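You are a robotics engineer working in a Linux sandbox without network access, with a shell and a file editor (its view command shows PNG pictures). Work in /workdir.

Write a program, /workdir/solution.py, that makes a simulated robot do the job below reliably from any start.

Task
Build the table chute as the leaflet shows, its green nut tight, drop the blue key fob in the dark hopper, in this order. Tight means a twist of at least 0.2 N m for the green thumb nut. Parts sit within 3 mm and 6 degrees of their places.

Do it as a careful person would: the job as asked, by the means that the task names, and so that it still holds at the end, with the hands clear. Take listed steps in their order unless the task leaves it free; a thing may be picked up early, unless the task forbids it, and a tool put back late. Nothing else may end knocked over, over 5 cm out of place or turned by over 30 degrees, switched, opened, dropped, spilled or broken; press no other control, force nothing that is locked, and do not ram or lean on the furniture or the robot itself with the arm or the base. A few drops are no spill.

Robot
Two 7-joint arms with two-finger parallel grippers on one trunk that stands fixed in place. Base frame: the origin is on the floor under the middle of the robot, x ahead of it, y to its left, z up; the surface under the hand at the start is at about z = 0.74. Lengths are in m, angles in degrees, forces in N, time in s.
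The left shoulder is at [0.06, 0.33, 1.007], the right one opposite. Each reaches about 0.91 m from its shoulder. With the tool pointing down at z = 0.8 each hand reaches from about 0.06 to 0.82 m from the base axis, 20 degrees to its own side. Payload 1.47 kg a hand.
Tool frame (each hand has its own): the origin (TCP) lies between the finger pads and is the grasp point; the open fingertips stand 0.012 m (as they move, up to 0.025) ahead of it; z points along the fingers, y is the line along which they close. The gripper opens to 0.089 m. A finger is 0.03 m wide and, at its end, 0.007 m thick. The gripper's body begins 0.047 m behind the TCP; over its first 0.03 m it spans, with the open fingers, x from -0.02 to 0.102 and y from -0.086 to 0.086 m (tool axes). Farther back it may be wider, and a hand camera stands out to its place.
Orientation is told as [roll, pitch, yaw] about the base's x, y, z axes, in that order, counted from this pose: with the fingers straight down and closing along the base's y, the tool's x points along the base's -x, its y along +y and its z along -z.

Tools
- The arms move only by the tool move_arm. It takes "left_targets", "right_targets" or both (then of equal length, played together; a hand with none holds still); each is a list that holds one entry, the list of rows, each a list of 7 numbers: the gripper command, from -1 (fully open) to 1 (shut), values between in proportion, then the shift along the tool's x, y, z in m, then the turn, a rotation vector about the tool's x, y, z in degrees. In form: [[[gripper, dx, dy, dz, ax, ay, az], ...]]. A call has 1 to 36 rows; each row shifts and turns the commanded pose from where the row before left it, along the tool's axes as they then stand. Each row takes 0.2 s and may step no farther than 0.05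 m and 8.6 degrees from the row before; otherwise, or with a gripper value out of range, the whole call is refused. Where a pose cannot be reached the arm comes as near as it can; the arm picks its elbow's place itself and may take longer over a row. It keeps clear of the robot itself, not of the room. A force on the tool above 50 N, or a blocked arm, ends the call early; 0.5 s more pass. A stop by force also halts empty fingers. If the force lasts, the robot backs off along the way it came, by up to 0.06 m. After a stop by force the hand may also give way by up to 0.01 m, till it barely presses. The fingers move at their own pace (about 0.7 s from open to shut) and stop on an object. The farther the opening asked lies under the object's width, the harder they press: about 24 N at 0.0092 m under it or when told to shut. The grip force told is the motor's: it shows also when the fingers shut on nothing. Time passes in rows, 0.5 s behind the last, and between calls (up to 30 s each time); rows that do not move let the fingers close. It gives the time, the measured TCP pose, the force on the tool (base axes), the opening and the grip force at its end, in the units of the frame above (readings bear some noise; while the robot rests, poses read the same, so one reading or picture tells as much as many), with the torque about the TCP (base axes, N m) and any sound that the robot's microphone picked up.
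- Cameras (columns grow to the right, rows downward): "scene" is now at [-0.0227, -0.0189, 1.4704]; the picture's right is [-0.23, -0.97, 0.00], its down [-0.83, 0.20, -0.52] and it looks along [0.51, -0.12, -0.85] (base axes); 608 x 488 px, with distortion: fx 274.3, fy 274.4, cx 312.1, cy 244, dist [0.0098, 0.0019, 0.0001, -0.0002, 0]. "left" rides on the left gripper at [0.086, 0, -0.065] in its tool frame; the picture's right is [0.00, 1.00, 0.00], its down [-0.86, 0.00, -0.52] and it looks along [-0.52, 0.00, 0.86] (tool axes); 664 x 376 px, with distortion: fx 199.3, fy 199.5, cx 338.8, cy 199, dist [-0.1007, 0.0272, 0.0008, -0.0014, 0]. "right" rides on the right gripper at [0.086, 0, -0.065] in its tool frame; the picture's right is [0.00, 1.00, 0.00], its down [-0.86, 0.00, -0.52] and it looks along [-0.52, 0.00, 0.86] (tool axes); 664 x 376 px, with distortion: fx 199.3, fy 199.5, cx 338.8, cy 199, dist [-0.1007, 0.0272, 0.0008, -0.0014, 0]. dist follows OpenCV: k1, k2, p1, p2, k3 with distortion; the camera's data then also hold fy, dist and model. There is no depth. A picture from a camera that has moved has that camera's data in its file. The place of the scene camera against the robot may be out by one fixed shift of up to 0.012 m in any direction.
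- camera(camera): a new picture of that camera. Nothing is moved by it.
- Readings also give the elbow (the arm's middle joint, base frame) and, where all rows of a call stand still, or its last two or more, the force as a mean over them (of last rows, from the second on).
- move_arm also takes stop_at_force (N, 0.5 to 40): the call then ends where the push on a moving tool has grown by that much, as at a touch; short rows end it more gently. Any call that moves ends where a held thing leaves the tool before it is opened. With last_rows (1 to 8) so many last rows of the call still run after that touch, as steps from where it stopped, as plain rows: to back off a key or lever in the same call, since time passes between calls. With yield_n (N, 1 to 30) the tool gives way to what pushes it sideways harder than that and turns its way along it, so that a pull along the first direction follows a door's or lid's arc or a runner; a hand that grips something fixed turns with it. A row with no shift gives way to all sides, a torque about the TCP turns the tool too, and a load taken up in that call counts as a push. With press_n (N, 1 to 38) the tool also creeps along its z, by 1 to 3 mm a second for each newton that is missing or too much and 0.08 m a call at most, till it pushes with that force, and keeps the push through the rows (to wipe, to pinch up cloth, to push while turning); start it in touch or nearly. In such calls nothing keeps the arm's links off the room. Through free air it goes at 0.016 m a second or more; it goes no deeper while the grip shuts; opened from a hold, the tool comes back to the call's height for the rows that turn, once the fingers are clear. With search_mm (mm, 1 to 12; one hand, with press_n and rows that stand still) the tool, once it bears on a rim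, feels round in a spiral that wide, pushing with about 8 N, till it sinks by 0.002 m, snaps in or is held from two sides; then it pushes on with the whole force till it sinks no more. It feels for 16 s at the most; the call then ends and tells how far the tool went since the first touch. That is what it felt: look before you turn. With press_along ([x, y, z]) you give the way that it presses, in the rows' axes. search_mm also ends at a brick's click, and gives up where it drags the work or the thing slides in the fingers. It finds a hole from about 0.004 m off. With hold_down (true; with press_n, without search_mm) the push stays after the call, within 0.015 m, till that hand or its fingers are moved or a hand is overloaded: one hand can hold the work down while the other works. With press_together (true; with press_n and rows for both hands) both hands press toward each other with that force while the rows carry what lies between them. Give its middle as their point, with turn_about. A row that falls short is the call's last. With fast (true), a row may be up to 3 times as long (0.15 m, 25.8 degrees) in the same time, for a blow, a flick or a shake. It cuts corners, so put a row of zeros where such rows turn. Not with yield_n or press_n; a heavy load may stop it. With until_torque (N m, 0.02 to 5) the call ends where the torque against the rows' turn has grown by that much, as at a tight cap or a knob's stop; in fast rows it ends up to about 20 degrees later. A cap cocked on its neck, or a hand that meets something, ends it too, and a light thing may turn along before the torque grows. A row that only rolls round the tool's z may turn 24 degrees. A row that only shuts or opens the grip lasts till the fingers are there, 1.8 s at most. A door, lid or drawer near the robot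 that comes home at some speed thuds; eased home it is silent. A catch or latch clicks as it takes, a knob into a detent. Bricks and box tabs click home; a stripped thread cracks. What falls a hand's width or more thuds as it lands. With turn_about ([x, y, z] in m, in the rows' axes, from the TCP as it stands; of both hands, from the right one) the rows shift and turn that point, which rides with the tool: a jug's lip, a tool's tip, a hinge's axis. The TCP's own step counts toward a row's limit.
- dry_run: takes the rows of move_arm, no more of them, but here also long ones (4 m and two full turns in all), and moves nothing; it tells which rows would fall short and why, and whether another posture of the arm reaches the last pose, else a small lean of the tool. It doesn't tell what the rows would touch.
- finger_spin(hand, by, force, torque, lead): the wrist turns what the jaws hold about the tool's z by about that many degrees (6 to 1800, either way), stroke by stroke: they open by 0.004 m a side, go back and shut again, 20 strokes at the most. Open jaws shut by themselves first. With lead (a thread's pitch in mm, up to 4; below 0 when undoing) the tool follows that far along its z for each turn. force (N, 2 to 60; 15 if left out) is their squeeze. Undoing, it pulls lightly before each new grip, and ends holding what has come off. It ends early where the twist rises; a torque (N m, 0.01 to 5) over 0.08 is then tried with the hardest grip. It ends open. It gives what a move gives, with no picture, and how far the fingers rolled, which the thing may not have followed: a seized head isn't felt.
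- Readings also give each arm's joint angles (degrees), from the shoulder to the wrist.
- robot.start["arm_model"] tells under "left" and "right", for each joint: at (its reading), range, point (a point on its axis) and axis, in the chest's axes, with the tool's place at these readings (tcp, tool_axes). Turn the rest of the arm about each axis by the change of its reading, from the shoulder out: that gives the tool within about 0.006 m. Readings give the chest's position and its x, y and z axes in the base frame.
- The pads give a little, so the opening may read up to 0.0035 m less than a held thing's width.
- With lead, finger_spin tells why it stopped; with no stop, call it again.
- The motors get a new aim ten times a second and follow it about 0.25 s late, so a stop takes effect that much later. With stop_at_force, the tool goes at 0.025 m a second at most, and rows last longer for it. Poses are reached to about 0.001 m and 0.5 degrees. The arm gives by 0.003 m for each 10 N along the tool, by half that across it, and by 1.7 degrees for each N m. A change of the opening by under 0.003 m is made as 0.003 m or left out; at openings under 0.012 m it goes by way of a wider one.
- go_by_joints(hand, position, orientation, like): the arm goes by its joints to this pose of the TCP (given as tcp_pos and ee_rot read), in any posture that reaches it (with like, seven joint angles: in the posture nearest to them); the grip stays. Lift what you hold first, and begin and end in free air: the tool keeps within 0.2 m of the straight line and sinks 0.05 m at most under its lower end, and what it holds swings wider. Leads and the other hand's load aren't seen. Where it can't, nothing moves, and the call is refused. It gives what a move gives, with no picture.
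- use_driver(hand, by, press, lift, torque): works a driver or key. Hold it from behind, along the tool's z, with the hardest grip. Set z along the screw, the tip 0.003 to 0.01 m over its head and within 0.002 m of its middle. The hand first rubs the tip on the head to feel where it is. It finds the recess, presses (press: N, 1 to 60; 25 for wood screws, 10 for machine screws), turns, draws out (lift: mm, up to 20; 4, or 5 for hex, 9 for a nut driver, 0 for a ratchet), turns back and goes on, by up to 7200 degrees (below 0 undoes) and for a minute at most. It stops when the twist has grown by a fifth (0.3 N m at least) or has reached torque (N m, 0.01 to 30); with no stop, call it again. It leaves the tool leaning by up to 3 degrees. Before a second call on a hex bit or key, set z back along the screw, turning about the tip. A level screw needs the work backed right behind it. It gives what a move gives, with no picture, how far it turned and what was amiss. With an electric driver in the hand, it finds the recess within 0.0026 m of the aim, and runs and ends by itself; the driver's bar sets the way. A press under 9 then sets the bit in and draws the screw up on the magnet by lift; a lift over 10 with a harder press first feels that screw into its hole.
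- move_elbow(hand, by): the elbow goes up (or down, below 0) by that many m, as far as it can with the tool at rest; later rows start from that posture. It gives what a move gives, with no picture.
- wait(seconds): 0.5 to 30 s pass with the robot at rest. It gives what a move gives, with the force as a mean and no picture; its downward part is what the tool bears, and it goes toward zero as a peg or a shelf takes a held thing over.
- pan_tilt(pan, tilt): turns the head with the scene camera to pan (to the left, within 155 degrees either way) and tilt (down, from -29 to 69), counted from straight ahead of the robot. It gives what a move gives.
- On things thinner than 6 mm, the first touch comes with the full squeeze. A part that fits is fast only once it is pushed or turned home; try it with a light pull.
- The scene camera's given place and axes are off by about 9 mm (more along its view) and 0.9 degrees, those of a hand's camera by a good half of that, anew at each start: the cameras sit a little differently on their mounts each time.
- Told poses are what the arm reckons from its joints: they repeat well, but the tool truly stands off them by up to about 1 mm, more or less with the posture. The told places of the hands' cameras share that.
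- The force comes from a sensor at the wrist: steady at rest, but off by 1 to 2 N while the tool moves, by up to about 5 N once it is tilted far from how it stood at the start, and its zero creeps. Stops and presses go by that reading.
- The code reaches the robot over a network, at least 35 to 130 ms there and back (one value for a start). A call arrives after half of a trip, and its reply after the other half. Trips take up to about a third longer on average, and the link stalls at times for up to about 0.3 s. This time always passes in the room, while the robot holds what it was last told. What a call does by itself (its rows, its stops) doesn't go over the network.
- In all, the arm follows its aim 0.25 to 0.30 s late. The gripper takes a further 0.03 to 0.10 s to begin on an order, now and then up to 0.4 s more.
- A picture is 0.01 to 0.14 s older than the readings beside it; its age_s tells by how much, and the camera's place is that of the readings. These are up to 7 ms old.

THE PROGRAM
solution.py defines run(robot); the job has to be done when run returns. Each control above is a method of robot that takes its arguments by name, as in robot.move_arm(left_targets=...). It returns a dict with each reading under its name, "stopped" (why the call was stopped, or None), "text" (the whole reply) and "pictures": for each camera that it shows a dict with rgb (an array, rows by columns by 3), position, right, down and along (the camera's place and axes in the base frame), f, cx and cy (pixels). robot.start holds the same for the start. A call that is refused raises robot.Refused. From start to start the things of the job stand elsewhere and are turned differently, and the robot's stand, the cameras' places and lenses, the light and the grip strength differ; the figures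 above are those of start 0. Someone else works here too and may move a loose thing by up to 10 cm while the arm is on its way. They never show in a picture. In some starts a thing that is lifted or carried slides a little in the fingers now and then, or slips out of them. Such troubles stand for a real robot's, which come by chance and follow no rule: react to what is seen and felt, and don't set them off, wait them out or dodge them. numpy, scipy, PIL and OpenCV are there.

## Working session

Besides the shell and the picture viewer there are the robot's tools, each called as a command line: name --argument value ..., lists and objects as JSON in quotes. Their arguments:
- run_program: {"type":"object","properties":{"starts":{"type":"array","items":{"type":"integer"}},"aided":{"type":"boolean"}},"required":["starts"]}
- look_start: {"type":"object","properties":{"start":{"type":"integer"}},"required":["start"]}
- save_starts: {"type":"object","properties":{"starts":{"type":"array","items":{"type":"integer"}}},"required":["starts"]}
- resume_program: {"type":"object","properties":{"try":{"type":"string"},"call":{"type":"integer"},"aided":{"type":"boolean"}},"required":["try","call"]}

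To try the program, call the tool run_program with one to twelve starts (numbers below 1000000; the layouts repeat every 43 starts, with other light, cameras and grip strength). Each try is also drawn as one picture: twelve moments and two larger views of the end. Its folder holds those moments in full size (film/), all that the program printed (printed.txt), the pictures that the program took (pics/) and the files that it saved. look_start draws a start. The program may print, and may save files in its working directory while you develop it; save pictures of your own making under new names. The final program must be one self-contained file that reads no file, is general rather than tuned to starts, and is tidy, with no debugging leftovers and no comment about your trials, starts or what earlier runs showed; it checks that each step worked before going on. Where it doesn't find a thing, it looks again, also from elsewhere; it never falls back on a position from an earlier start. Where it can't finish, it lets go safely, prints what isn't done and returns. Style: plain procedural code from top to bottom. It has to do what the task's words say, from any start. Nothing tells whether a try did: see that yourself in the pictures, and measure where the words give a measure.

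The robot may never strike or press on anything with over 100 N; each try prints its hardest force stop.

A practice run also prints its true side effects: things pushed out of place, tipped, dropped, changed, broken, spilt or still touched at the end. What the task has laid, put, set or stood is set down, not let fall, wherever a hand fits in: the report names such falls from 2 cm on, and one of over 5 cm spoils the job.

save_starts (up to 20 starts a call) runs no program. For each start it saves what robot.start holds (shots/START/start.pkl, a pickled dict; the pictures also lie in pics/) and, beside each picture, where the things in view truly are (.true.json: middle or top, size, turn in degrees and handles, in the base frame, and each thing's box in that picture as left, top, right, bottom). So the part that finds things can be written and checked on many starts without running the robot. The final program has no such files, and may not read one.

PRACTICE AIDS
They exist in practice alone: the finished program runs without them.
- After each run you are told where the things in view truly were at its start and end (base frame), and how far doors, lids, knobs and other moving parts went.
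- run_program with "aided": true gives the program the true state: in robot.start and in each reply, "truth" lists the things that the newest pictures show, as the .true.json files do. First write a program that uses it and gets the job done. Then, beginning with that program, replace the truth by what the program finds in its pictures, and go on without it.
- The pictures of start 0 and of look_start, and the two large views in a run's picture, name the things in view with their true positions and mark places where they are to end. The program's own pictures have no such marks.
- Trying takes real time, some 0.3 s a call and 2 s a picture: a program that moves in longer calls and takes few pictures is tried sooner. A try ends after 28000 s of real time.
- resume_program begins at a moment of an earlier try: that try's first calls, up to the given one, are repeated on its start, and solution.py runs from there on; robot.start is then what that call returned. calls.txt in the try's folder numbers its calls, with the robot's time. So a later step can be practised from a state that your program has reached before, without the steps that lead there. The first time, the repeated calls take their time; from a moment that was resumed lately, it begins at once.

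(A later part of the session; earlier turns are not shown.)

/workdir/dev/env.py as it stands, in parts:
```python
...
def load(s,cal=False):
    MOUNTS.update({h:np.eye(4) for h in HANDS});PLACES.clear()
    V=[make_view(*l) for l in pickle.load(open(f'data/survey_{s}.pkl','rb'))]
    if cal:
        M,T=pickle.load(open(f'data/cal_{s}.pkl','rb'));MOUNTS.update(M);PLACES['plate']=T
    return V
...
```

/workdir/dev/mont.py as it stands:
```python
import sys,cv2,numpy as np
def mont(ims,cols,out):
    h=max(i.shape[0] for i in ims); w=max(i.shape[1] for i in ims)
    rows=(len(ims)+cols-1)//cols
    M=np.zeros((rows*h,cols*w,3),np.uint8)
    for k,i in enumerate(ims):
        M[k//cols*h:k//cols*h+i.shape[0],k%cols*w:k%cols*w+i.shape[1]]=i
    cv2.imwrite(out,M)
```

```bash
cd /workdir && cat src/g_find.py src/h_plan.py
```

```text
# ---------------------------------------------------------------- finding the things

TABLE_Z = 0.74
TABLE = (-0.26, 0.38, -0.50, 0.72)      # where things may lie, counted from the plate
SEEN, SURE = 0.42, 0.55                 # from this support on a thing counts as seen, or as seen for sure
COLOURS = {"full pillar board": "grey", "full print board": "grey", "guard": "orange", "nut": "green", "sign": "green",
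           "fob": "blue", "hopper": "dark", "low section": "dark", "medium section": "dark", "high section": "dark"}


def calibrate(views, names, reaches):
    """Fits the cameras' mounts and the places of some standing things to all the views together."""
    size = 12 + 6 * len(names)
    stiffness, drift = np.zeros((size, size)), np.zeros(size)
    for k in range(0, size, 6):
        stiffness[k:k + 6, k:k + 6] = stiffness_of((3, 3, 3), (0.4, 0.4, 0.4)) if k < 12 else STANDING
    drift[:12] = np.concatenate([to_step(MOUNTS[hand]) for hand in HANDS])
    for reach in reaches:
        parts = []
        for view in views:
            for k, name in enumerate(names):
                offsets, weights, thing, camera = edge_equations(view, MODELS[name], PLACES[name], reach,
                                                                 blockers_for(name))
                slopes, first = np.zeros((len(offsets), size)), 6 * HANDS.index(view["hand"])
                slopes[:, first:first + 6], slopes[:, 12 + 6 * k:18 + 6 * k] = camera, thing
                parts.append((offsets, weights, slopes))
        step = robust_step(*(np.concatenate(column) for column in zip(*parts)), stiffness, drift, reach)
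        drift += step
        for k, hand in enumerate(HANDS):
            MOUNTS[hand] = MOUNTS[hand] @ from_step(step[6 * k:6 * k + 6])
        for k, name in enumerate(names):
            PLACES[name] = nudged(MODELS[name], PLACES[name], step[12 + 6 * k:18 + 6 * k])


def find_plate(views):
    tiles = [shift(x, y, TABLE_Z) @ turn("z", yaw) for x in np.arange(0.3, 0.8, 0.12)
             for y in np.arange(-0.6, 0.3, 0.12) for yaw in (-5, 0, 5)]
    model = MODELS["plate"]
    best = sweep(model, tiles, views, 0.06, 0.008, blur=2.0)[0][1]
    best = sweep(model, [best @ turn("z", yaw) for yaw in range(-4, 5, 2)], views, 0.012, 0.003, blur=2.0)[0][1]
    PLACES["plate"] = fit(model, best, views, STANDING, reaches=(6, 4, 3))


def unexplained(view, colour):
    """The view with all that the known things explain masked out, for a search by colour or (None) by edges."""
    clear = view["clear"].copy()
    for name, pose in PLACES.items():
        model = MODELS[name]
        if not colour:
            for x, y in visible_edges(view, model, pose)[1]:
                cv2.circle(clear, (int(x + 0.5), int(y + 0.5)), 2, 0, -1)
        for piece in np.split(model["corners"], model["cuts"]):
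            if name != "dish" and (name != "plate" or colour == "grey" or piece[:, 2].min() > 0):
                piece = carry(inverse(eye_of(view)) @ pose, piece)
                rim = (piece + np.linspace(0, 1, 7)[:, None, None, None] * (piece[:, None] - piece)).reshape(-1, 3)
                if np.sum(rim[:, 2] > 0.03) > 2:
                    cv2.fillConvexPoly(clear, cv2.convexHull(project(view, rim[rim[:, 2] > 0.03]).astype(np.int32)), 0)
    return clear


def table_grid(stride, near):
    """Points that cover the table, and which of them lie close enough to where a thing was."""
    grid = np.mgrid[TABLE[0]:TABLE[1]:stride, TABLE[2]:TABLE[3]:stride, 0:1]
    floor = carry(PLACES["plate"], grid.reshape(3, -1).T)
    wanted = np.full(len(floor), True) if near is None else np.linalg.norm(floor[:, :2] - near[:2], axis=1) < 0.13 + stride
    return floor, grid.shape[1:3], wanted


def coloured_spots(views, colour, size, height, near):
    """The likeliest places for a blob of this colour and size, as (x, y)."""
    floor, shape, wanted = table_grid(0.004, near)
    total, weight = 0, 0.3
    for view in views:
        clear = unexplained(view, colour)
        nearness = np.minimum(1, (0.5 / np.linalg.norm(floor - eye_of(view)[:3, 3], axis=1)) ** 3)
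        for share in (0.3, 0.7):
            pixels = pixels_of(view, floor + share * height * UP)
            counts = nearness * look_up(clear, pixels)
            total, weight = total + counts * look_up(colour_map(view, colour), pixels), weight + counts
    votes = (total / weight).reshape(shape)
    votes = np.subtract(*(cv2.GaussianBlur(votes, (0, 0), share * size / 0.004) for share in (0.3, 0.7)))
    votes[[0, -1]], votes[:, [0, -1]] = 1, 1
    peaks = np.flatnonzero(((votes >= cv2.dilate(votes, np.ones((7, 7)))) & (votes > 0.02) & (votes < 1)).ravel() & wanted)
    peaks = peaks[np.argsort(-votes.ravel()[peaks])][:6]
    return floor[[peak for peak in peaks if votes.flat[peak] > 0.3 * votes.flat[peaks[0]]], :2]


def nearest_views(views, point, count=5):
    """The views that show a point from closest."""
    round_it = point + box(-1, 1, -1, 1, -1, 1) * 0.015
    showing = [view for view in views if look_up(view["clear"], pixels_of(view, round_it)).sum() > 1]
    return sorted(showing, key=lambda view: np.linalg.norm(eye_of(view)[:3, 3] - point))[:count]


def set_at(name, pose, spot):
    """A pose on level ground, moved to bring the thing's middle over a spot of the table or the plate."""
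    probe = carry(inverse(PLACES["plate"]), np.array([[*spot[:2], TABLE_Z + 0.004]]))
    floor = TABLE_Z + PLATE_TOP * MM * (depth_in(MODELS["plate"], probe)[0] < 0)
    return shift(*(spot[:2] - carry(pose, MODELS[name]["middle"])[:2]), floor) @ pose


def middle_of(name, pose=None):
    return carry(PLACES[name] if pose is None else pose, MODELS[name]["middle"])


def overlaps(model, pose, others, depth):
    return any(depth_in(other, carry(inverse(other_pose) @ pose, model["points"])).min() < -depth
               for other, other_pose in others)


def settle(name, pose, views, reaches=(5, 3, 2, 2)):
    """Fits a thing that stands level, or that leans if the views clearly say so; gives (support, pose)."""
    model, blockers = MODELS[name], blockers_for(name)
    views = nearest_views(views, middle_of(name, pose))
    if not views:
        return 0.0, pose
    level = fit(model, pose, views, STANDING, blockers, reaches)
    results = [(support(model, level, views, blockers), level)]
    if name in ("guard", "dish"):
        leaning = fit(model, level, views, LOOSE, blockers, reaches[:2] + reaches)
        results.append((support(model, leaning, views, blockers) - 0.02, leaning))
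    return max(results, key=lambda entry: entry[0])


def sightings(name, views, stance, near):
    """Places where the thing may be in this stance, as (support, pose)."""
    model, blockers, colour = MODELS[name], blockers_for(name), COLOURS.get(name)
    size = np.ptp(carry(stance, model["corners"]), axis=0)
    yaws = np.arange(0, 360, 6 if size.max() > 0.17 else 10) if colour else np.arange(0, 90 if size[2] > size[0] else 180, 10)
    turned = [turn("z", yaw) @ stance for yaw in ([0] if name in ("nut", "dish") else yaws)]
    if colour:
        spots, span = coloured_spots(views, colour, size[:2].mean(), size[2], near), max(0.35 * size[:2].max(), 0.009)
    else:
        floor, _, wanted = table_grid(0.08, near)
        bare = [dict(view, maps={1.2: edge_field(view, 1.2) * unexplained(view, None)[..., None]}) for view in views]
        tiles = [sweep(model, [set_at(name, pose, spot) for pose in turned[::2]], nearest_views(bare, spot),
                       0.04, 0.004, blur=1.2, samples=60)[0] for spot in floor[wanted] + (0.04, 0.04, 0)]
        spots, span = [middle_of(name, pose)[:2] for _, pose in sorted(tiles, key=lambda entry: -entry[0])[:10]], 0.008
    found = []
    for spot in spots:
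        rough = sweep(model, [set_at(name, pose, spot) for pose in turned], nearest_views(views, np.r_[spot, TABLE_Z]),
                      span, max(span / 9, 0.002), blockers, 1.5 if colour else 1.0)
        found += [(*settle(name, pose, views), pose) for _, pose in rough[:2]]
    found = [entry for entry in found if name == "dish" or not overlaps(model, entry[1], blockers, 0.005)]
    if found and colour and name != "nut":
        pose = max(found, key=lambda entry: entry[0])[2]
        middle = pose[:3, 3] if name == "hopper" else middle_of(name, pose)
        found += [settle(name, shift(*middle) @ turn("z", yaw) @ shift(*-middle) @ pose, views) for yaw in (90, 180, 270)]
    return [entry[:2] for entry in found]


def find(name, views, near=None):
    """Looks for a thing in the views, in one stance after the other, and notes its place if it is there."""
    PLACES.pop(name, None)
    rivals = [other for other in PILLAR_UNDER if name in PILLAR_UNDER and other != name and other not in PLACES]
    best, place = SEEN, None
    for stance in STANCES[name]:
        for backing, pose in sorted(sightings(name, views, stance, near), key=lambda entry: -entry[0]):
            if backing > best and all(settle(other, pose, views)[0] < backing for other in rivals):
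                best, place = backing, pose
        if best > SURE and name != "guard":
            break
    if place is not None:
        PLACES[name] = place
    return place is not None


def find_leaflet(views):
    tiles = [PLACES["plate"] @ shift(0.3, y) @ turn("z", yaw) for y in (-0.16, 0, 0.16) for yaw in range(-21, 22, 3)]
    best = sweep(MODELS["leaflet"], tiles, views, 0.08, 0.008, blur=2.0)[0][1]
    PLACES["leaflet"] = fit(MODELS["leaflet"], best, views, STANDING, reaches=(6, 4, 3, 2))


def find_everything(views):
    """Notes the places of all the things that the views show, and how the cameras sit on their mounts."""
    find_plate(views)
    calibrate(views, ["plate"], (6, 5, 4, 3, 2))
    find_leaflet(views)
    for board, racked in RACKED.items():
        if find("full " + board, views):
            PLACES[board] = PLACES.pop("full " + board)
            for name, x in racked.items():
                backing, pose = settle(name, PLACES[board] @ shift(x * MM, 0, BOARD_TOP * MM), views, (2,))
                if backing > 0.35:
                    PLACES[name] = pose
    for name in ("guard", "nut", "hopper", "high section", "medium section", "low section", "dish", "sign", "fob",
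                 "tall pillar", "medium pillar", "short pillar"):
        if name not in PLACES:
            find(name, views)
    calibrate(views, [name for name in PLACES if name not in ("dish", "guard", "leaflet")], (3, 2, 2))


# ---------------------------------------------------------------- where the parts belong, and how they are held

ORDER = ("short pillar", "medium pillar", "tall pillar", "low section", "medium section", "high section",
         "hopper", "nut", "guard", "sign", "fob")
SOCKET_DEPTH = 15.0
STAND_OFF, LIFT = 0.08, 0.04        # a hand looks from so far behind its grip, and lifts by so much


def seat_of(name):
    """A part's place on the plate, and how far it goes in (m)."""
    if name in SOCKET_Y:
        x, y, z, yaw, depth = 0, SOCKET_Y[name], PLATE_TOP, 0, 19.5
    elif name in PILLAR_UNDER:
        pillar = PILLAR_UNDER[name]
        x, y, z, yaw, depth = 0, SOCKET_Y[pillar], PLATE_TOP + PILLAR_HEIGHT[pillar] - SOCKET_DEPTH, -90, SOCKET_DEPTH
    else:
        x, y, z, yaw, depth = {"hopper": (MAST_X - HOPPER_HOLE, MAST_Y, MAST_TOP, -90, STUD_TOP - MAST_TOP),
                               "nut": (MAST_X, MAST_Y, MAST_TOP + HOPPER_ARM, 0, STUD_TOP - MAST_TOP - HOPPER_ARM),
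                               "guard": (*GUARD_SLOT, PLATE_TOP, 0, 16.5), "sign": (*SIGN_SLOT, PLATE_TOP, -90, 10.3),
                               "fob": (MAST_X - HOPPER_HOLE, MAST_Y, MAST_TOP + 12, 45, HOPPER_RIM - 12)}[name]
    return shift(x * MM, y * MM, z * MM) @ turn("z", yaw), depth * MM


def likenesses(name):
    """The turns of a part that make no difference to the job."""
    middle = MODELS[name]["middle"]
    if name in SOCKET_Y:
        turns = [turn("z", yaw) @ turn("x", flip) for yaw in range(0, 360, 90) for flip in (0, 180)]
    elif name == "fob":
        turns = [turn("z", yaw) @ turn("x", flip) for yaw in range(0, 360, 45) for flip in (0, 90, 180, 270)]
    else:
        turns = [turn("z", yaw) for yaw in range(0, 360, 15 if name == "nut" else 360)]
    return [shift(*middle) @ pose @ shift(*-middle) for pose in turns]


def homes_of(name):
    return [PLACES["plate"] @ seat_of(name)[0] @ pose for pose in likenesses(name)]


def pinches_of(name):
    """Where a part can be pinched (mm): (closing axis, width, middle of the pinch, reach past it, demerit)."""
    x, y, z = np.eye(3)
    if name in PILLAR_HEIGHT:
        return [(axis, 19.8, (0, 0, height), 11, 0) for axis in (x, y) for height in (13, PILLAR_HEIGHT[name] - 13)]
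    if name in PILLAR_UNDER:
        top, length = {"low section": (43, 64.8), "medium section": (47, 64.8), "high section": (66, 68)}[name]
        return ([(y, 55.6, (offset, 0, top - max(offset, 0) / 2), 12, abs(offset) / 15) for offset in (0, -12, 12, -21, 21)]
                + [(y, 2.8, (0, side, top + 5), 9, 5) for side in (26.4, -26.4)]
                + [(x, length, (32.4 - length / 2, side, top - 21), 12, 5) for side in (26, -26)])
    return {"hopper": [(x, 32, (0, along, 7), 5.5, abs(along - HOPPER_HOLE) / 12) for along in (HOPPER_HOLE, 72, 62)],
            "nut": [(turn("z", yaw)[:3, 0], 27.2, (0, 0, 7), 5, 0) for yaw in range(0, 180, 15)],
            "guard": [(x, 58, (0, 0.454 * (along - 54.2), along), 9, 0) for along in (52, 58, 64, 70, 76)]
                     + [(x, 40.2, (0, 0, along), 7, 1.5) for along in (12, 22, 30)],
            "sign": [(x, 60, (0, across, 26), 9, abs(across) / 12) for across in (0, 6, -6)] + [(y, 4.8, (0, 0, 26), 9, 0)],
            "fob": [(y, 5.6, (0, 0, 13), 6, 0), (z, 18.6, (0, 0, 9.3), 4, 0), (x, 44.6, (0, 0, 12), 5, 2)]}[name]


def tilt_of(tool):
    return np.degrees(np.arccos(np.clip(-tool[2, 2], -1, 1)))


def pad_contact(name, hold, width):
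    """The area (mm2) in which the lesser pad touches the part."""
    patch = np.mgrid[-14:15:2, 0:1, fingertip(width) - 35:fingertip(width) - 1:2].reshape(3, -1).T
    return min(4 * np.sum(depth_in(MODELS[name], carry(hold, (patch + (0, side * (width / 2 - 0.8), 0)) * MM)) < 0)
               for side in (1, -1))


def grips_for(name, pose):
    """The ways to hold a thing that lies at this pose. A grip's hold is the tool's pose in the thing's frame."""
    floor = max(carry(pose, MODELS[name]["corners"])[:, 2].min(), TABLE_Z)
    grips = []
    for across, width, middle, past, demerit in pinches_of(name):
        if abs(pose[2, :3] @ across) > 0.35:
            continue
        first = -UP if abs(across[2]) < 0.5 else np.array([1.0, 0, 0])
        tips = box(-15.5, 15.5, -width / 2 - 7, width / 2 + 7, fingertip(width), fingertip(width)) * MM
        for angle in np.radians(np.arange(0, 360, 10)):
            along = first * np.cos(angle) + np.cross(across, first) * np.sin(angle)
            tool = pose @ pose_of((middle + along * (past - fingertip(width))) * MM,
                                  np.c_[np.cross(across, along), across, along])
            if tilt_of(tool) > 72:
                continue
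            sunk = floor + 1.5 * MM - carry(tool, tips)[:, 2].min()
            for lift in {max(sunk + extra * MM, 0) for extra in ((0, 3, 6.5) if name == "guard" else (0,))}:
                hold = inverse(pose) @ raised(tool, lift)
                area = pad_contact(name, hold, width)
                if area >= 30 and depth_in(hand_model(width + 3), carry(inverse(hold), MODELS[name]["points"])).min() > 0:
                    grips += [{"name": name, "hold": hold @ turn("z", roll), "width": width, "cost": demerit + 120 / area}
                              for roll in (0, 180)]
    return grips


# ---------------------------------------------------------------- room and reach

def gap_between(model, pose, other, other_pose, enough):
    """The distance between two solids, or enough if it is more than that."""
    gap = enough
    for a, b, to_b in ((model, other, inverse(other_pose) @ pose), (other, model, inverse(pose) @ other_pose)):
        if np.linalg.norm(carry(to_b, a["middle"]) - b["middle"]) < a["radius"] + b["radius"] + enough:
            points = carry(to_b, a["points"])
            points = points[(np.abs(points - b["middle"]) < b["half"] + enough).all(axis=1)]
            if len(points):
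                gap = min(gap, depth_in(b, points).min())
    return gap


def room_for(model, pose, skip=(), enough=0.03):
    """How far a solid at this pose is from the table and from all things but those to skip."""
    gaps = [gap_between(model, pose, BODIES[name], place, enough) for name, place in PLACES.items() if name not in skip]
    return min(gaps + [enough] + [carry(pose, model["corners"])[:, 2].min() - TABLE_Z] * ("table" not in skip))


def forearm_room(hand, joints):
    """How far the wrist and the forearm are from the table and all things."""
    tools, elbows, wrists = arm_poses(ARMS[hand], joints)
    points = np.vstack([carry(tools[0], -0.25 * UP), wrists + np.linspace(0, 0.8, 7)[:, None] * (elbows - wrists)])
    gaps = [depth_in(BODIES[name], carry(inverse(place), points)).min() for name, place in PLACES.items()]
    return min(gaps + [points[:, 2].min() - TABLE_Z]) - 0.055


def openings(width):
    """The openings (mm) with which a hand may come to a thing of this width or leave it, widest first."""
    return [min(max(width + extra, 13), OPEN) for extra in (20, 12, 7)]


def reach_cost(hand, tool, ways):
    """What it costs the arm to reach this pose and the ends of the ways that lead to it; inf if it can't."""
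    joints, cost = best_posture(ARMS[hand], tool)
    for way in ways:
        if joints is not None:
            cost = max(cost, best_posture(ARMS[hand], shift(*way) @ tool, joints)[1])
    return 0.35 * cost + (tilt_of(tool) / 35) ** 2


def crowding(hand, tool, grip, way, ways_out):
    """What the nearness of other things costs a hand at a grip, as (cost, opening, way out).

    The shut hand has to pass along the way, and the open one along one of the ways out.
    """
    name, shut = grip["name"], hand_model(grip["width"])
    joints = best_posture(ARMS[hand], tool)[0]
    best = (np.inf, None, None)
    if room_for(shut, tool, [name]) < 0.7 * MM or forearm_room(hand, joints) < 0.005:
        return best
    passing = min(room_for(shut, shift(*way * share) @ tool, [name]) for share in (0.15, 0.4, 0.7, 1))
    for k, opening in enumerate(openings(grip["width"])):
        for way_out in ways_out:
            poses = [shift(*way_out * share) @ raised(tool, 0.005) for share in (0, 0.15, 0.35, 0.65, 1)]
            room = min([passing] + [room_for(hand_model(opening), pose, [name]) for pose in poses])
            if room > 1.5 * MM:
                best = min(best, (0.5 * k + (5 * MM / room) ** 2, opening, way_out), key=lambda entry: entry[0])
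            if room > 7 * MM:
                return best
    return best


def ways_back(hand, tool):
    """The straight ways between a grip and the pose from which the hand looks at it."""
    ways = [-STAND_OFF * tool[:3, 2]] + [STAND_OFF * UP] * int(tilt_of(tool) > 5)
    return [way for way in ways if np.isfinite(reach_cost(hand, tool, [way]))]


def stop_cost(hand, grip, pose, rise, known, exact):
    """What it costs to take or leave a thing at this pose, as (cost, opening, way out); by reach alone unless exact."""
    tool = pose @ grip["hold"]
    key = (hand, exact, round(grip["width"]), np.round(tool, 4).__add__(0.0).tobytes())
    if key not in known:
        cost = reach_cost(hand, tool, [rise * UP]) if tilt_of(tool) < 72 else np.inf
        known[key] = (cost, None, None)
        if exact and np.isfinite(cost):
            extra, opening, way = crowding(hand, tool, grip, rise * UP, ways_back(hand, tool))
            known[key] = (cost + extra, opening, way)
    return known[key]


def best_move(name, pose, goals, rise, grips=None, enough=0.0):
    """The best hand and grip to bring a thing from its pose to one of the goals, or None."""
    known, options, best = {}, [], None
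    for grip in grips_for(name, pose) if grips is None else grips:
        for hand in HANDS:
            taking = grip["cost"] + 0.3 * (hand != BUSY["hand"]) + stop_cost(hand, grip, pose, LIFT, known, False)[0]
            if np.isfinite(taking):
                options += [(taking + stop_cost(hand, grip, goal, rise, known, False)[0], hand, grip, goal) for goal in goals]
    for least, hand, grip, goal in sorted(options, key=lambda entry: entry[0]):
        if not least < (best["cost"] if best else np.inf) or best and best["cost"] < enough:
            break
        taking = stop_cost(hand, grip, pose, LIFT, known, True)
        leaving = stop_cost(hand, grip, goal, rise, known, True) if np.isfinite(taking[0]) else taking
        cost = grip["cost"] + 0.3 * (hand != BUSY["hand"]) + taking[0] + leaving[0]
        if cost < (best["cost"] if best else np.inf):
            best = {**grip, "cost": cost, "hand": hand, "goal": goal, "rise": rise, "coming": taking[1:], "going": leaving[1:]}
    return best


BUSY = {"hand": "left"}
```

```bash
cd /workdir && cat dev/env.py dev/x4.py dev/p1.py dev/t10.py; ls runs; ls runs/$(ls runs | tail -1)
```

```text
import sys,os,pickle,time,glob,json
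os.environ.setdefault('OMP_NUM_THREADS','1');os.environ.setdefault('OPENBLAS_NUM_THREADS','1')
sys.path.insert(0,'/workdir/dev')
for _f in sorted(glob.glob('/workdir/src/*.py')): exec(compile(open(_f).read(),_f,'exec'))
from mont import mont
np.set_printoptions(precision=3,suppress=True,linewidth=170)
cv2.setNumThreads(1)
def truth(s):
    D={}
    for f in glob.glob(f'/workdir/shots/{s%43}/pics/*.true.json'):
        for t in json.load(open(f))['things']: D[t['name']+('T' if 'top' in t else '')]=t
    return D
def overlay(v,items,z=1.0,c=None,size=None,flip=True,g=0.7):
    H,W=v['image'].shape[:2];size=size or (int(W*z),int(H*z));c=(W/2,H/2) if c is None else c;s=-z if flip else z
    A=np.array([[s,0,size[0]/2-s*c[0]],[0,s,size[1]/2-s*c[1]]])
    im=cv2.warpAffine((255*(np.clip(v['image'][:,:,::-1],0,255)/255.)**g).astype(np.uint8),A,size,flags=cv2.INTER_CUBIC)
    for it in items:
        m,T=it[:2];_,px,_,_=visible_edges(v,m,T,*it[2:])
        for q in px: cv2.circle(im,tuple(int(x*16) for x in A@np.r_[q,1]),10,(0,0,255),-1,cv2.LINE_AA,4)
    return im
import multiprocessing as mp
plates=pickle.load(open('dev/plates.pkl','rb'))
def load(s,cal=False):
    MOUNTS.update({h:np.eye(4) for h in HANDS});PLACES.clear()
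    V=[make_view(*l) for l in pickle.load(open(f'data/survey_{s}.pkl','rb'))]
    if cal:
        M,T=pickle.load(open(f'data/cal_{s}.pkl','rb'));MOUNTS.update(M);PLACES['plate']=T
    return V
SS=sorted(int(f.split('_')[1][:-4]) for f in glob.glob('data/survey_*'))
TN={"short pillar":"short pillar","medium pillar":"medium pillar","tall pillar":"tall pillar","low section":"low slide section","medium section":"medium slide section","high section":"high-walled slide section","hopper":"dark hopper","nut":"green thumb nut","guard":"orange dish guard","sign":"green sign","fob":"blue key fob","dish":"clear dish","print board":"print board","pillar board":"pillar board","leaflet":"chute leaflet"}
def err(s,n,T):
    t=truth(s).get(TN.get(n))
    if t is None: return '?'
    return '%s %d'%(','.join(map(str,((carry(T,MODELS[n]['middle'])-t['centre'])*1000).round().astype(int))),(heading(T)-t['yaw']+180)%360-180)
def pmap(f,L):
    with mp.Pool(2) as P:
        for o in P.imap(f,L): print(o,flush=True)
def true_scene(s):
    "PLACES from the truth files, else from the survey"
    st=pickle.load(open(f'shots/{s}/start.pkl','rb'))
    for h in HANDS: ARMS[h]=arm_geometry(st,h);GRIPS[h]=OPEN
    note(st);PLACES.clear()
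    if os.path.exists(f'data/pl_{s}.pkl'): PLACES.update(pickle.load(open(f'data/pl_{s}.pkl','rb')))
    else: return False
    return True
def desc(m,pose):
    if m is None: return 'NONE'
    a,b=pose@m['hold'],m['goal']@m['hold']
    return '%s c%.1f w%.0f tilt %.0f/%.0f cam %.0f/%.0f open %.0f/%.0f'%(m['hand'][0],m['cost'],m['width'],tilt_of(a),tilt_of(b),heading(a),heading(b),m['coming'][0],m['going'][0])
import pickle
SIDE={'left':1,'right':-1}
def within_reach(hand, tool):
    for _ in range(40):
        joints, cost = best_posture(ARMS[hand], tool)
        if cost < 5: return tool, joints
        toward = np.array([0.4, SIDE[hand] * 0.3, tool[2, 3]]) - tool[:3, 3]
        tool = shift(*(0.02 * unit(toward))) @ tool
    return None, None
def run(robot):
    note(robot.start); log=[]
    for h in HANDS:
        ARMS[h]=arm_geometry(robot.start,h); GRIPS[h]=OPEN; MOUNTS[h]=np.eye(4)
        log.append((h,robot.start['pictures'][h],tool_of(h),width_of(h)))
    V=[make_view(*l) for l in log]
    poses=[shift(x,y,0.74)@turn('z',a) for x in np.arange(.35,.8,.12) for y in np.arange(-.55,.2,.12) for a in (-5,0,5)]
    P=fit(MODELS['plate'],sweep(MODELS['plate'],poses,V,0.06,0.008,blur=2.0)[0][1],V,STANDING,reaches=(6,4,3))
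    print(P[:3,3])
    def park(h):
        T=fingers_down(0.27,SIDE[h]*0.55,1.13,SIDE[h]*90); ok=swing(robot,h,T,best_posture(ARMS[h],T)[0]); print('park',ok,READING['time'],joints_of(h))
    park('right')
    for h,cy in (('left',0.30),('right',-0.15)):
        for k in range(4):
            yaw=SIDE[h]*(15+k*85); d=np.array([np.cos(np.radians(yaw)),np.sin(np.radians(yaw))])
            c=P[:2,3]+[0.03,cy]-0.10*d
            T,q=within_reach(h,fingers_down(*c,1.08,yaw))
            if T is None: print('none',h,k);continue
            ok=swing(robot,h,T,q)
            print(h,k,ok,READING['time'],'moved %.2f'%np.linalg.norm(T[:2,3]-c),q.round(),(joints_of(h)-q).round(),((tool_of(h)[:3,3]-T[:3,3])*1000).round(1))
            log.append((h,robot.camera(camera=h)['pictures'][h],tool_of(h),width_of(h)))
        if h=='left': park(h)
    h='right';T=tool_of(h)
    for st in ([0,0,0],[0,0,0],[0.0005,0,0],[0.0005,0,0],[0,0.001,0],[0,0.001,0],[-0.001,-0.002,0],[0,0,-0.04],[0,0,0.04]):
        send(robot,h,[row(h,np.r_[st,0,0,0])]); print(st,(to_step(inverse(T)@tool_of(h))*[1e3,1e3,1e3,57.3,57.3,57.3]).round(2),READING['time'])
    pickle.dump(log,open('log.pkl','wb'))
exec(open("dev/env.py").read())
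def one(s):
    true_scene(s);o=[str(s)]
    for n in ORDER:
        t=time.time();P=PLACES[n];m=best_move(n,P,homes_of(n),seat_of(n)[1]+0.012)
        o.append('  %s: %s t%.1f'%(n,desc(m,P),time.time()-t));PLACES[n]=homes_of(n)[0]
    return '\n'.join(o)
pmap(one,[int(a) for a in sys.argv[1:]] or SS)
exec(open("dev/env.py").read())
def one(s):
    V=load(s);t=time.time();find_everything(V)
    pickle.dump((dict(MOUNTS),PLACES['plate']),open(f'data/cal_{s}.pkl','wb'));pickle.dump(dict(PLACES),open(f'data/pl_{s}.pkl','wb'))
    o=[]
    for n in TN:
        if n not in PLACES: o.append(n+' MISSING');continue
        e=err(s,n,PLACES[n])
        if e!='?' and n!='leaflet' and max(abs(int(x)) for x in e.split()[0].split(','))>(2 if n!='dish' else 99): o.append(n+' '+e)
    return '%d t%.0f '%(s,time.time()-t)+'; '.join(o)+' short %.2f'%(settle('short pillar',PLACES['short pillar'],V)[0] if 'short pillar' in PLACES else 0)
pmap(one,[int(a) for a in sys.argv[1:]] or SS)
004_start4
005_start2
006_start34
007_start0
007_start11
007_start14
007_start17
007_start22
007_start23
007_start30
007_start32
007_start38
007_start4
007_start7
007_start9
calls.txt
film
film.png
log.pkl
pics
printed.txt
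solution.py
```

View /workdir/start0/pics/000_scene.png

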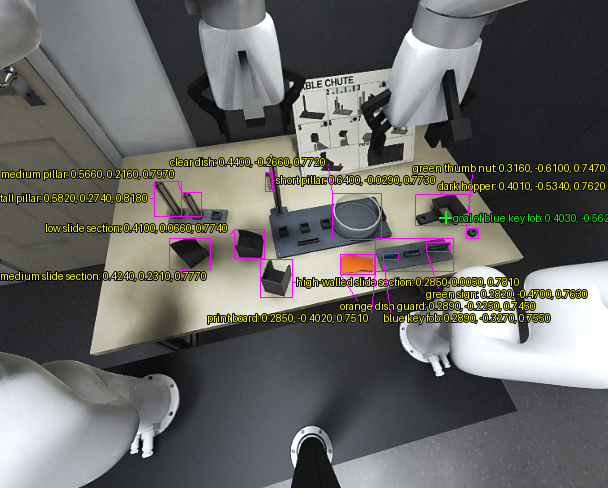

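```bash
cd /workdir && ls -la view | head -60; ls runs/004_start4 runs/005_start2 runs/006_start34
```

```text
total 10860
drwxr-xr-x  2 agent agent    4096 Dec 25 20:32 .
drwxr-xr-x 10 agent agent    4096 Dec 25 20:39 ..
-rw-r--r--  1 agent agent 1440675 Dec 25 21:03 a.png
-rw-r--r--  1 agent agent 1710424 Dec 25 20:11 b.png
-rw-r--r--  1 agent agent 1133044 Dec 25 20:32 l004.png
-rw-r--r--  1 agent agent 1225676 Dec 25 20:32 l015.png
-rw-r--r--  1 agent agent 2808981 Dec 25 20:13 m0.png
-rw-r--r--  1 agent agent 2784043 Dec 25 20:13 m1.png
runs/004_start4:
calls.txt
film
film.png
log.pkl
pics
printed.txt
solution.py

runs/005_start2:
calls.txt
film
film.png
log.pkl
pics
printed.txt
solution.py

runs/006_start34:
calls.txt
film
film.png
log.pkl
pics
printed.txt
solution.py
```

```bash
cd /workdir && cat > dev/lf.py <<'E'
exec(open("dev/env.py").read())
import glob
for r in ('004_start4','005_start2','006_start34'):
    print(r,len(glob.glob(f'runs/{r}/pics/*.png')), sorted(os.path.basename(f) for f in glob.glob(f'runs/{r}/pics/*.png'))[:60])
E
python3 dev/lf.py; cat dev/x1.py; cat shots/0/pics/000_scene.true.json | python3 -c "import json,sys; d=json.load(sys.stdin); [print(t) for t in d['things']]; print([k for k in d])"
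```

```text
004_start4 14 ['000_left.png', '000_right.png', '000_scene.png', '004_right.png', '006_right.png', '008_right.png', '010_right.png', '013_right.png', '015_right.png', '017_right.png', '020_right.png', '022_right.png', '024_right.png', '027_scene.png']
005_start2 47 ['000_left.png', '000_right.png', '000_scene.png', '003_scene.png', '009_left.png', '015_left.png', '021_left.png', '026_left.png', '032_left.png', '038_left.png', '044_left.png', '047_left.png', '054_left.png', '057_left.png', '063_left.png', '069_left.png', '075_left.png', '081_left.png', '087_left.png', '093_left.png', '099_left.png', '105_left.png', '111_left.png', '117_left.png', '122_left.png', '128_left.png', '134_left.png', '139_left.png', '145_left.png', '151_left.png', '159_right.png', '165_right.png', '170_right.png', '176_right.png', '182_right.png', '187_right.png', '193_right.png', '198_right.png', '204_right.png', '209_right.png', '213_right.png', '218_right.png', '224_right.png', '229_right.png', '235_right.png', '240_right.png', '245_right.png']
006_start34 34 ['000_left.png', '000_right.png', '000_scene.png', '005_left.png', '010_left.png', '015_left.png', '020_left.png', '025_left.png', '030_left.png', '035_left.png', '040_right.png', '045_right.png', '050_right.png', '051_scene.png', '053_right.png', '054_scene.png', '056_right.png', '057_scene.png', '059_right.png', '060_scene.png', '064_right.png', '065_scene.png', '067_right.png', '071_right.png', '072_scene.png', '074_right.png', '076_right.png', '078_right.png', '083_right.png', '085_right.png', '088_right.png', '090_right.png', '092_right.png', '094_right.png']
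def run(robot):
    note(robot.start)
    print([m for m in dir(robot) if not m.startswith('_')])
    p, R = pose('left')
    r = go(robot, 'left', [0.3, 0.45, 1.15])
    print(r.keys(), list(r['pictures'].keys()))
    print(r['text'])
    c = np.array([0.70, -0.118, 0.875]); yaw = -10
    u = np.array([np.sin(np.radians(10)), np.cos(np.radians(10)), 0])
    n = np.array([np.cos(np.radians(10)), -np.sin(np.radians(10)), 0])
    up = n * np.sin(np.radians(28)) + np.array([0, 0, 1]) * np.cos(np.radians(28))
    p, R = cam_at(c, 0.30, -10, 30)
    go(robot, 'right', p, R); r = snap(robot, 'right')
    print(r.keys()); print(r['text'])
    for b in (0.08, 0, -0.06):
        for a in (0.13, 0, -0.13):
            p, R = cam_at(c + a * u + b * up, 0.19, -10, 33)
            go(robot, 'right', p, R); snap(robot, 'right')
    go(robot, 'right', [0.3, -0.45, 1.15], rpy(0, 0, 0))
    snap(robot, 'scene')
    dump()
{'name': 'short pillar', 'centre': [0.64, -0.029, 0.773], 'size': [0.02, 0.02, 0.066], 'yaw': -172.0, 'tilt': 0, 'foot_top_z': [0.74, 0.806], 'box': [265, 172, 272, 191]}
{'name': 'low slide section', 'centre': [0.41, 0.066, 0.774], 'size': [0.065, 0.056, 0.068], 'yaw': -104.0, 'tilt': 0, 'foot_top_z': [0.74, 0.808], 'box': [234, 229, 264, 258]}
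{'name': 'medium pillar', 'centre': [0.566, 0.216, 0.797], 'size': [0.02, 0.02, 0.102], 'yaw': -105.0, 'tilt': 0, 'foot_top_z': [0.746, 0.848], 'box': [181, 192, 201, 216]}
{'name': 'medium slide section', 'centre': [0.424, 0.231, 0.777], 'size': [0.065, 0.056, 0.075], 'yaw': -56.0, 'tilt': 0, 'foot_top_z': [0.74, 0.815], 'box': [169, 238, 210, 269]}
{'name': 'tall pillar', 'centre': [0.582, 0.274, 0.818], 'size': [0.02, 0.02, 0.145], 'yaw': -105.0, 'tilt': 0, 'foot_top_z': [0.746, 0.891], 'box': [154, 181, 181, 216]}
{'name': 'high-walled slide section', 'centre': [0.285, 0.005, 0.781], 'size': [0.068, 0.056, 0.083], 'yaw': -28.0, 'tilt': 0, 'foot_top_z': [0.74, 0.823], 'box': [260, 259, 292, 297]}
{'name': 'dark hopper', 'centre': [0.401, -0.534, 0.762], 'size': [0.083, 0.14, 0.044], 'yaw': 5.0, 'tilt': 0, 'foot_top_z': [0.74, 0.784], 'box': [415, 194, 469, 225]}
{'name': 'green sign', 'centre': [0.282, -0.47, 0.763], 'size': [0.06, 0.005, 0.034], 'yaw': -92.0, 'tilt': 0, 'foot_top_z': [0.746, 0.78], 'box': [426, 242, 450, 251]}
{'name': 'orange dish guard', 'centre': [0.289, -0.225, 0.745], 'size': [0.058, 0.024, 0.09], 'yaw': 165.0, 'tilt': 81, 'foot_top_z': [0.726, 0.764], 'box': [340, 254, 374, 274]}
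{'name': 'green thumb nut', 'centre': [0.316, -0.61, 0.747], 'size': [0.027, 0.027, 0.014], 'yaw': -75.0, 'tilt': 0, 'foot_top_z': [0.74, 0.754], 'box': [466, 228, 478, 238]}
{'name': 'blue key fob', 'centre': [0.289, -0.327, 0.755], 'size': [0.044, 0.019, 0.006], 'yaw': -92.0, 'tilt': 90, 'foot_top_z': [0.746, 0.765], 'box': [383, 253, 398, 259]}
{'name': 'dark hopper', 'top': [0.403, -0.562, 0.754], 'size': [0.048, 0.048], 'yaw': 5.0}
{'name': 'clear dish', 'centre': [0.44, -0.266, 0.772], 'size': [0.152, 0.148, 0.049], 'yaw': -90.0, 'tilt': 0, 'foot_top_z': [0.748, 0.797], 'box': [332, 193, 381, 239]}
{'name': 'print board', 'centre': [0.285, -0.402, 0.751], 'size': [0.22, 0.072, 0.022], 'yaw': -92.0, 'tilt': 0, 'foot_top_z': [0.74, 0.762], 'box': [375, 238, 453, 271]}
['time_s', 'things']
```

```bash
cd /workdir && cat > dev/lf.py <<'E'
exec(open("dev/env.py").read())
ims=[cv2.resize(cv2.imread(f'runs/004_start4/pics/{k}_right.png')[::-1,::-1][:,60:600],None,fx=1.5,fy=1.5,interpolation=cv2.INTER_CUBIC) for k in ('004','013','015','017')]
cv2.imwrite('view/a.png',np.vstack([np.hstack(ims[:2]),np.hstack(ims[2:])]))
E
python3 dev/lf.py
```

```text
(no output)
```

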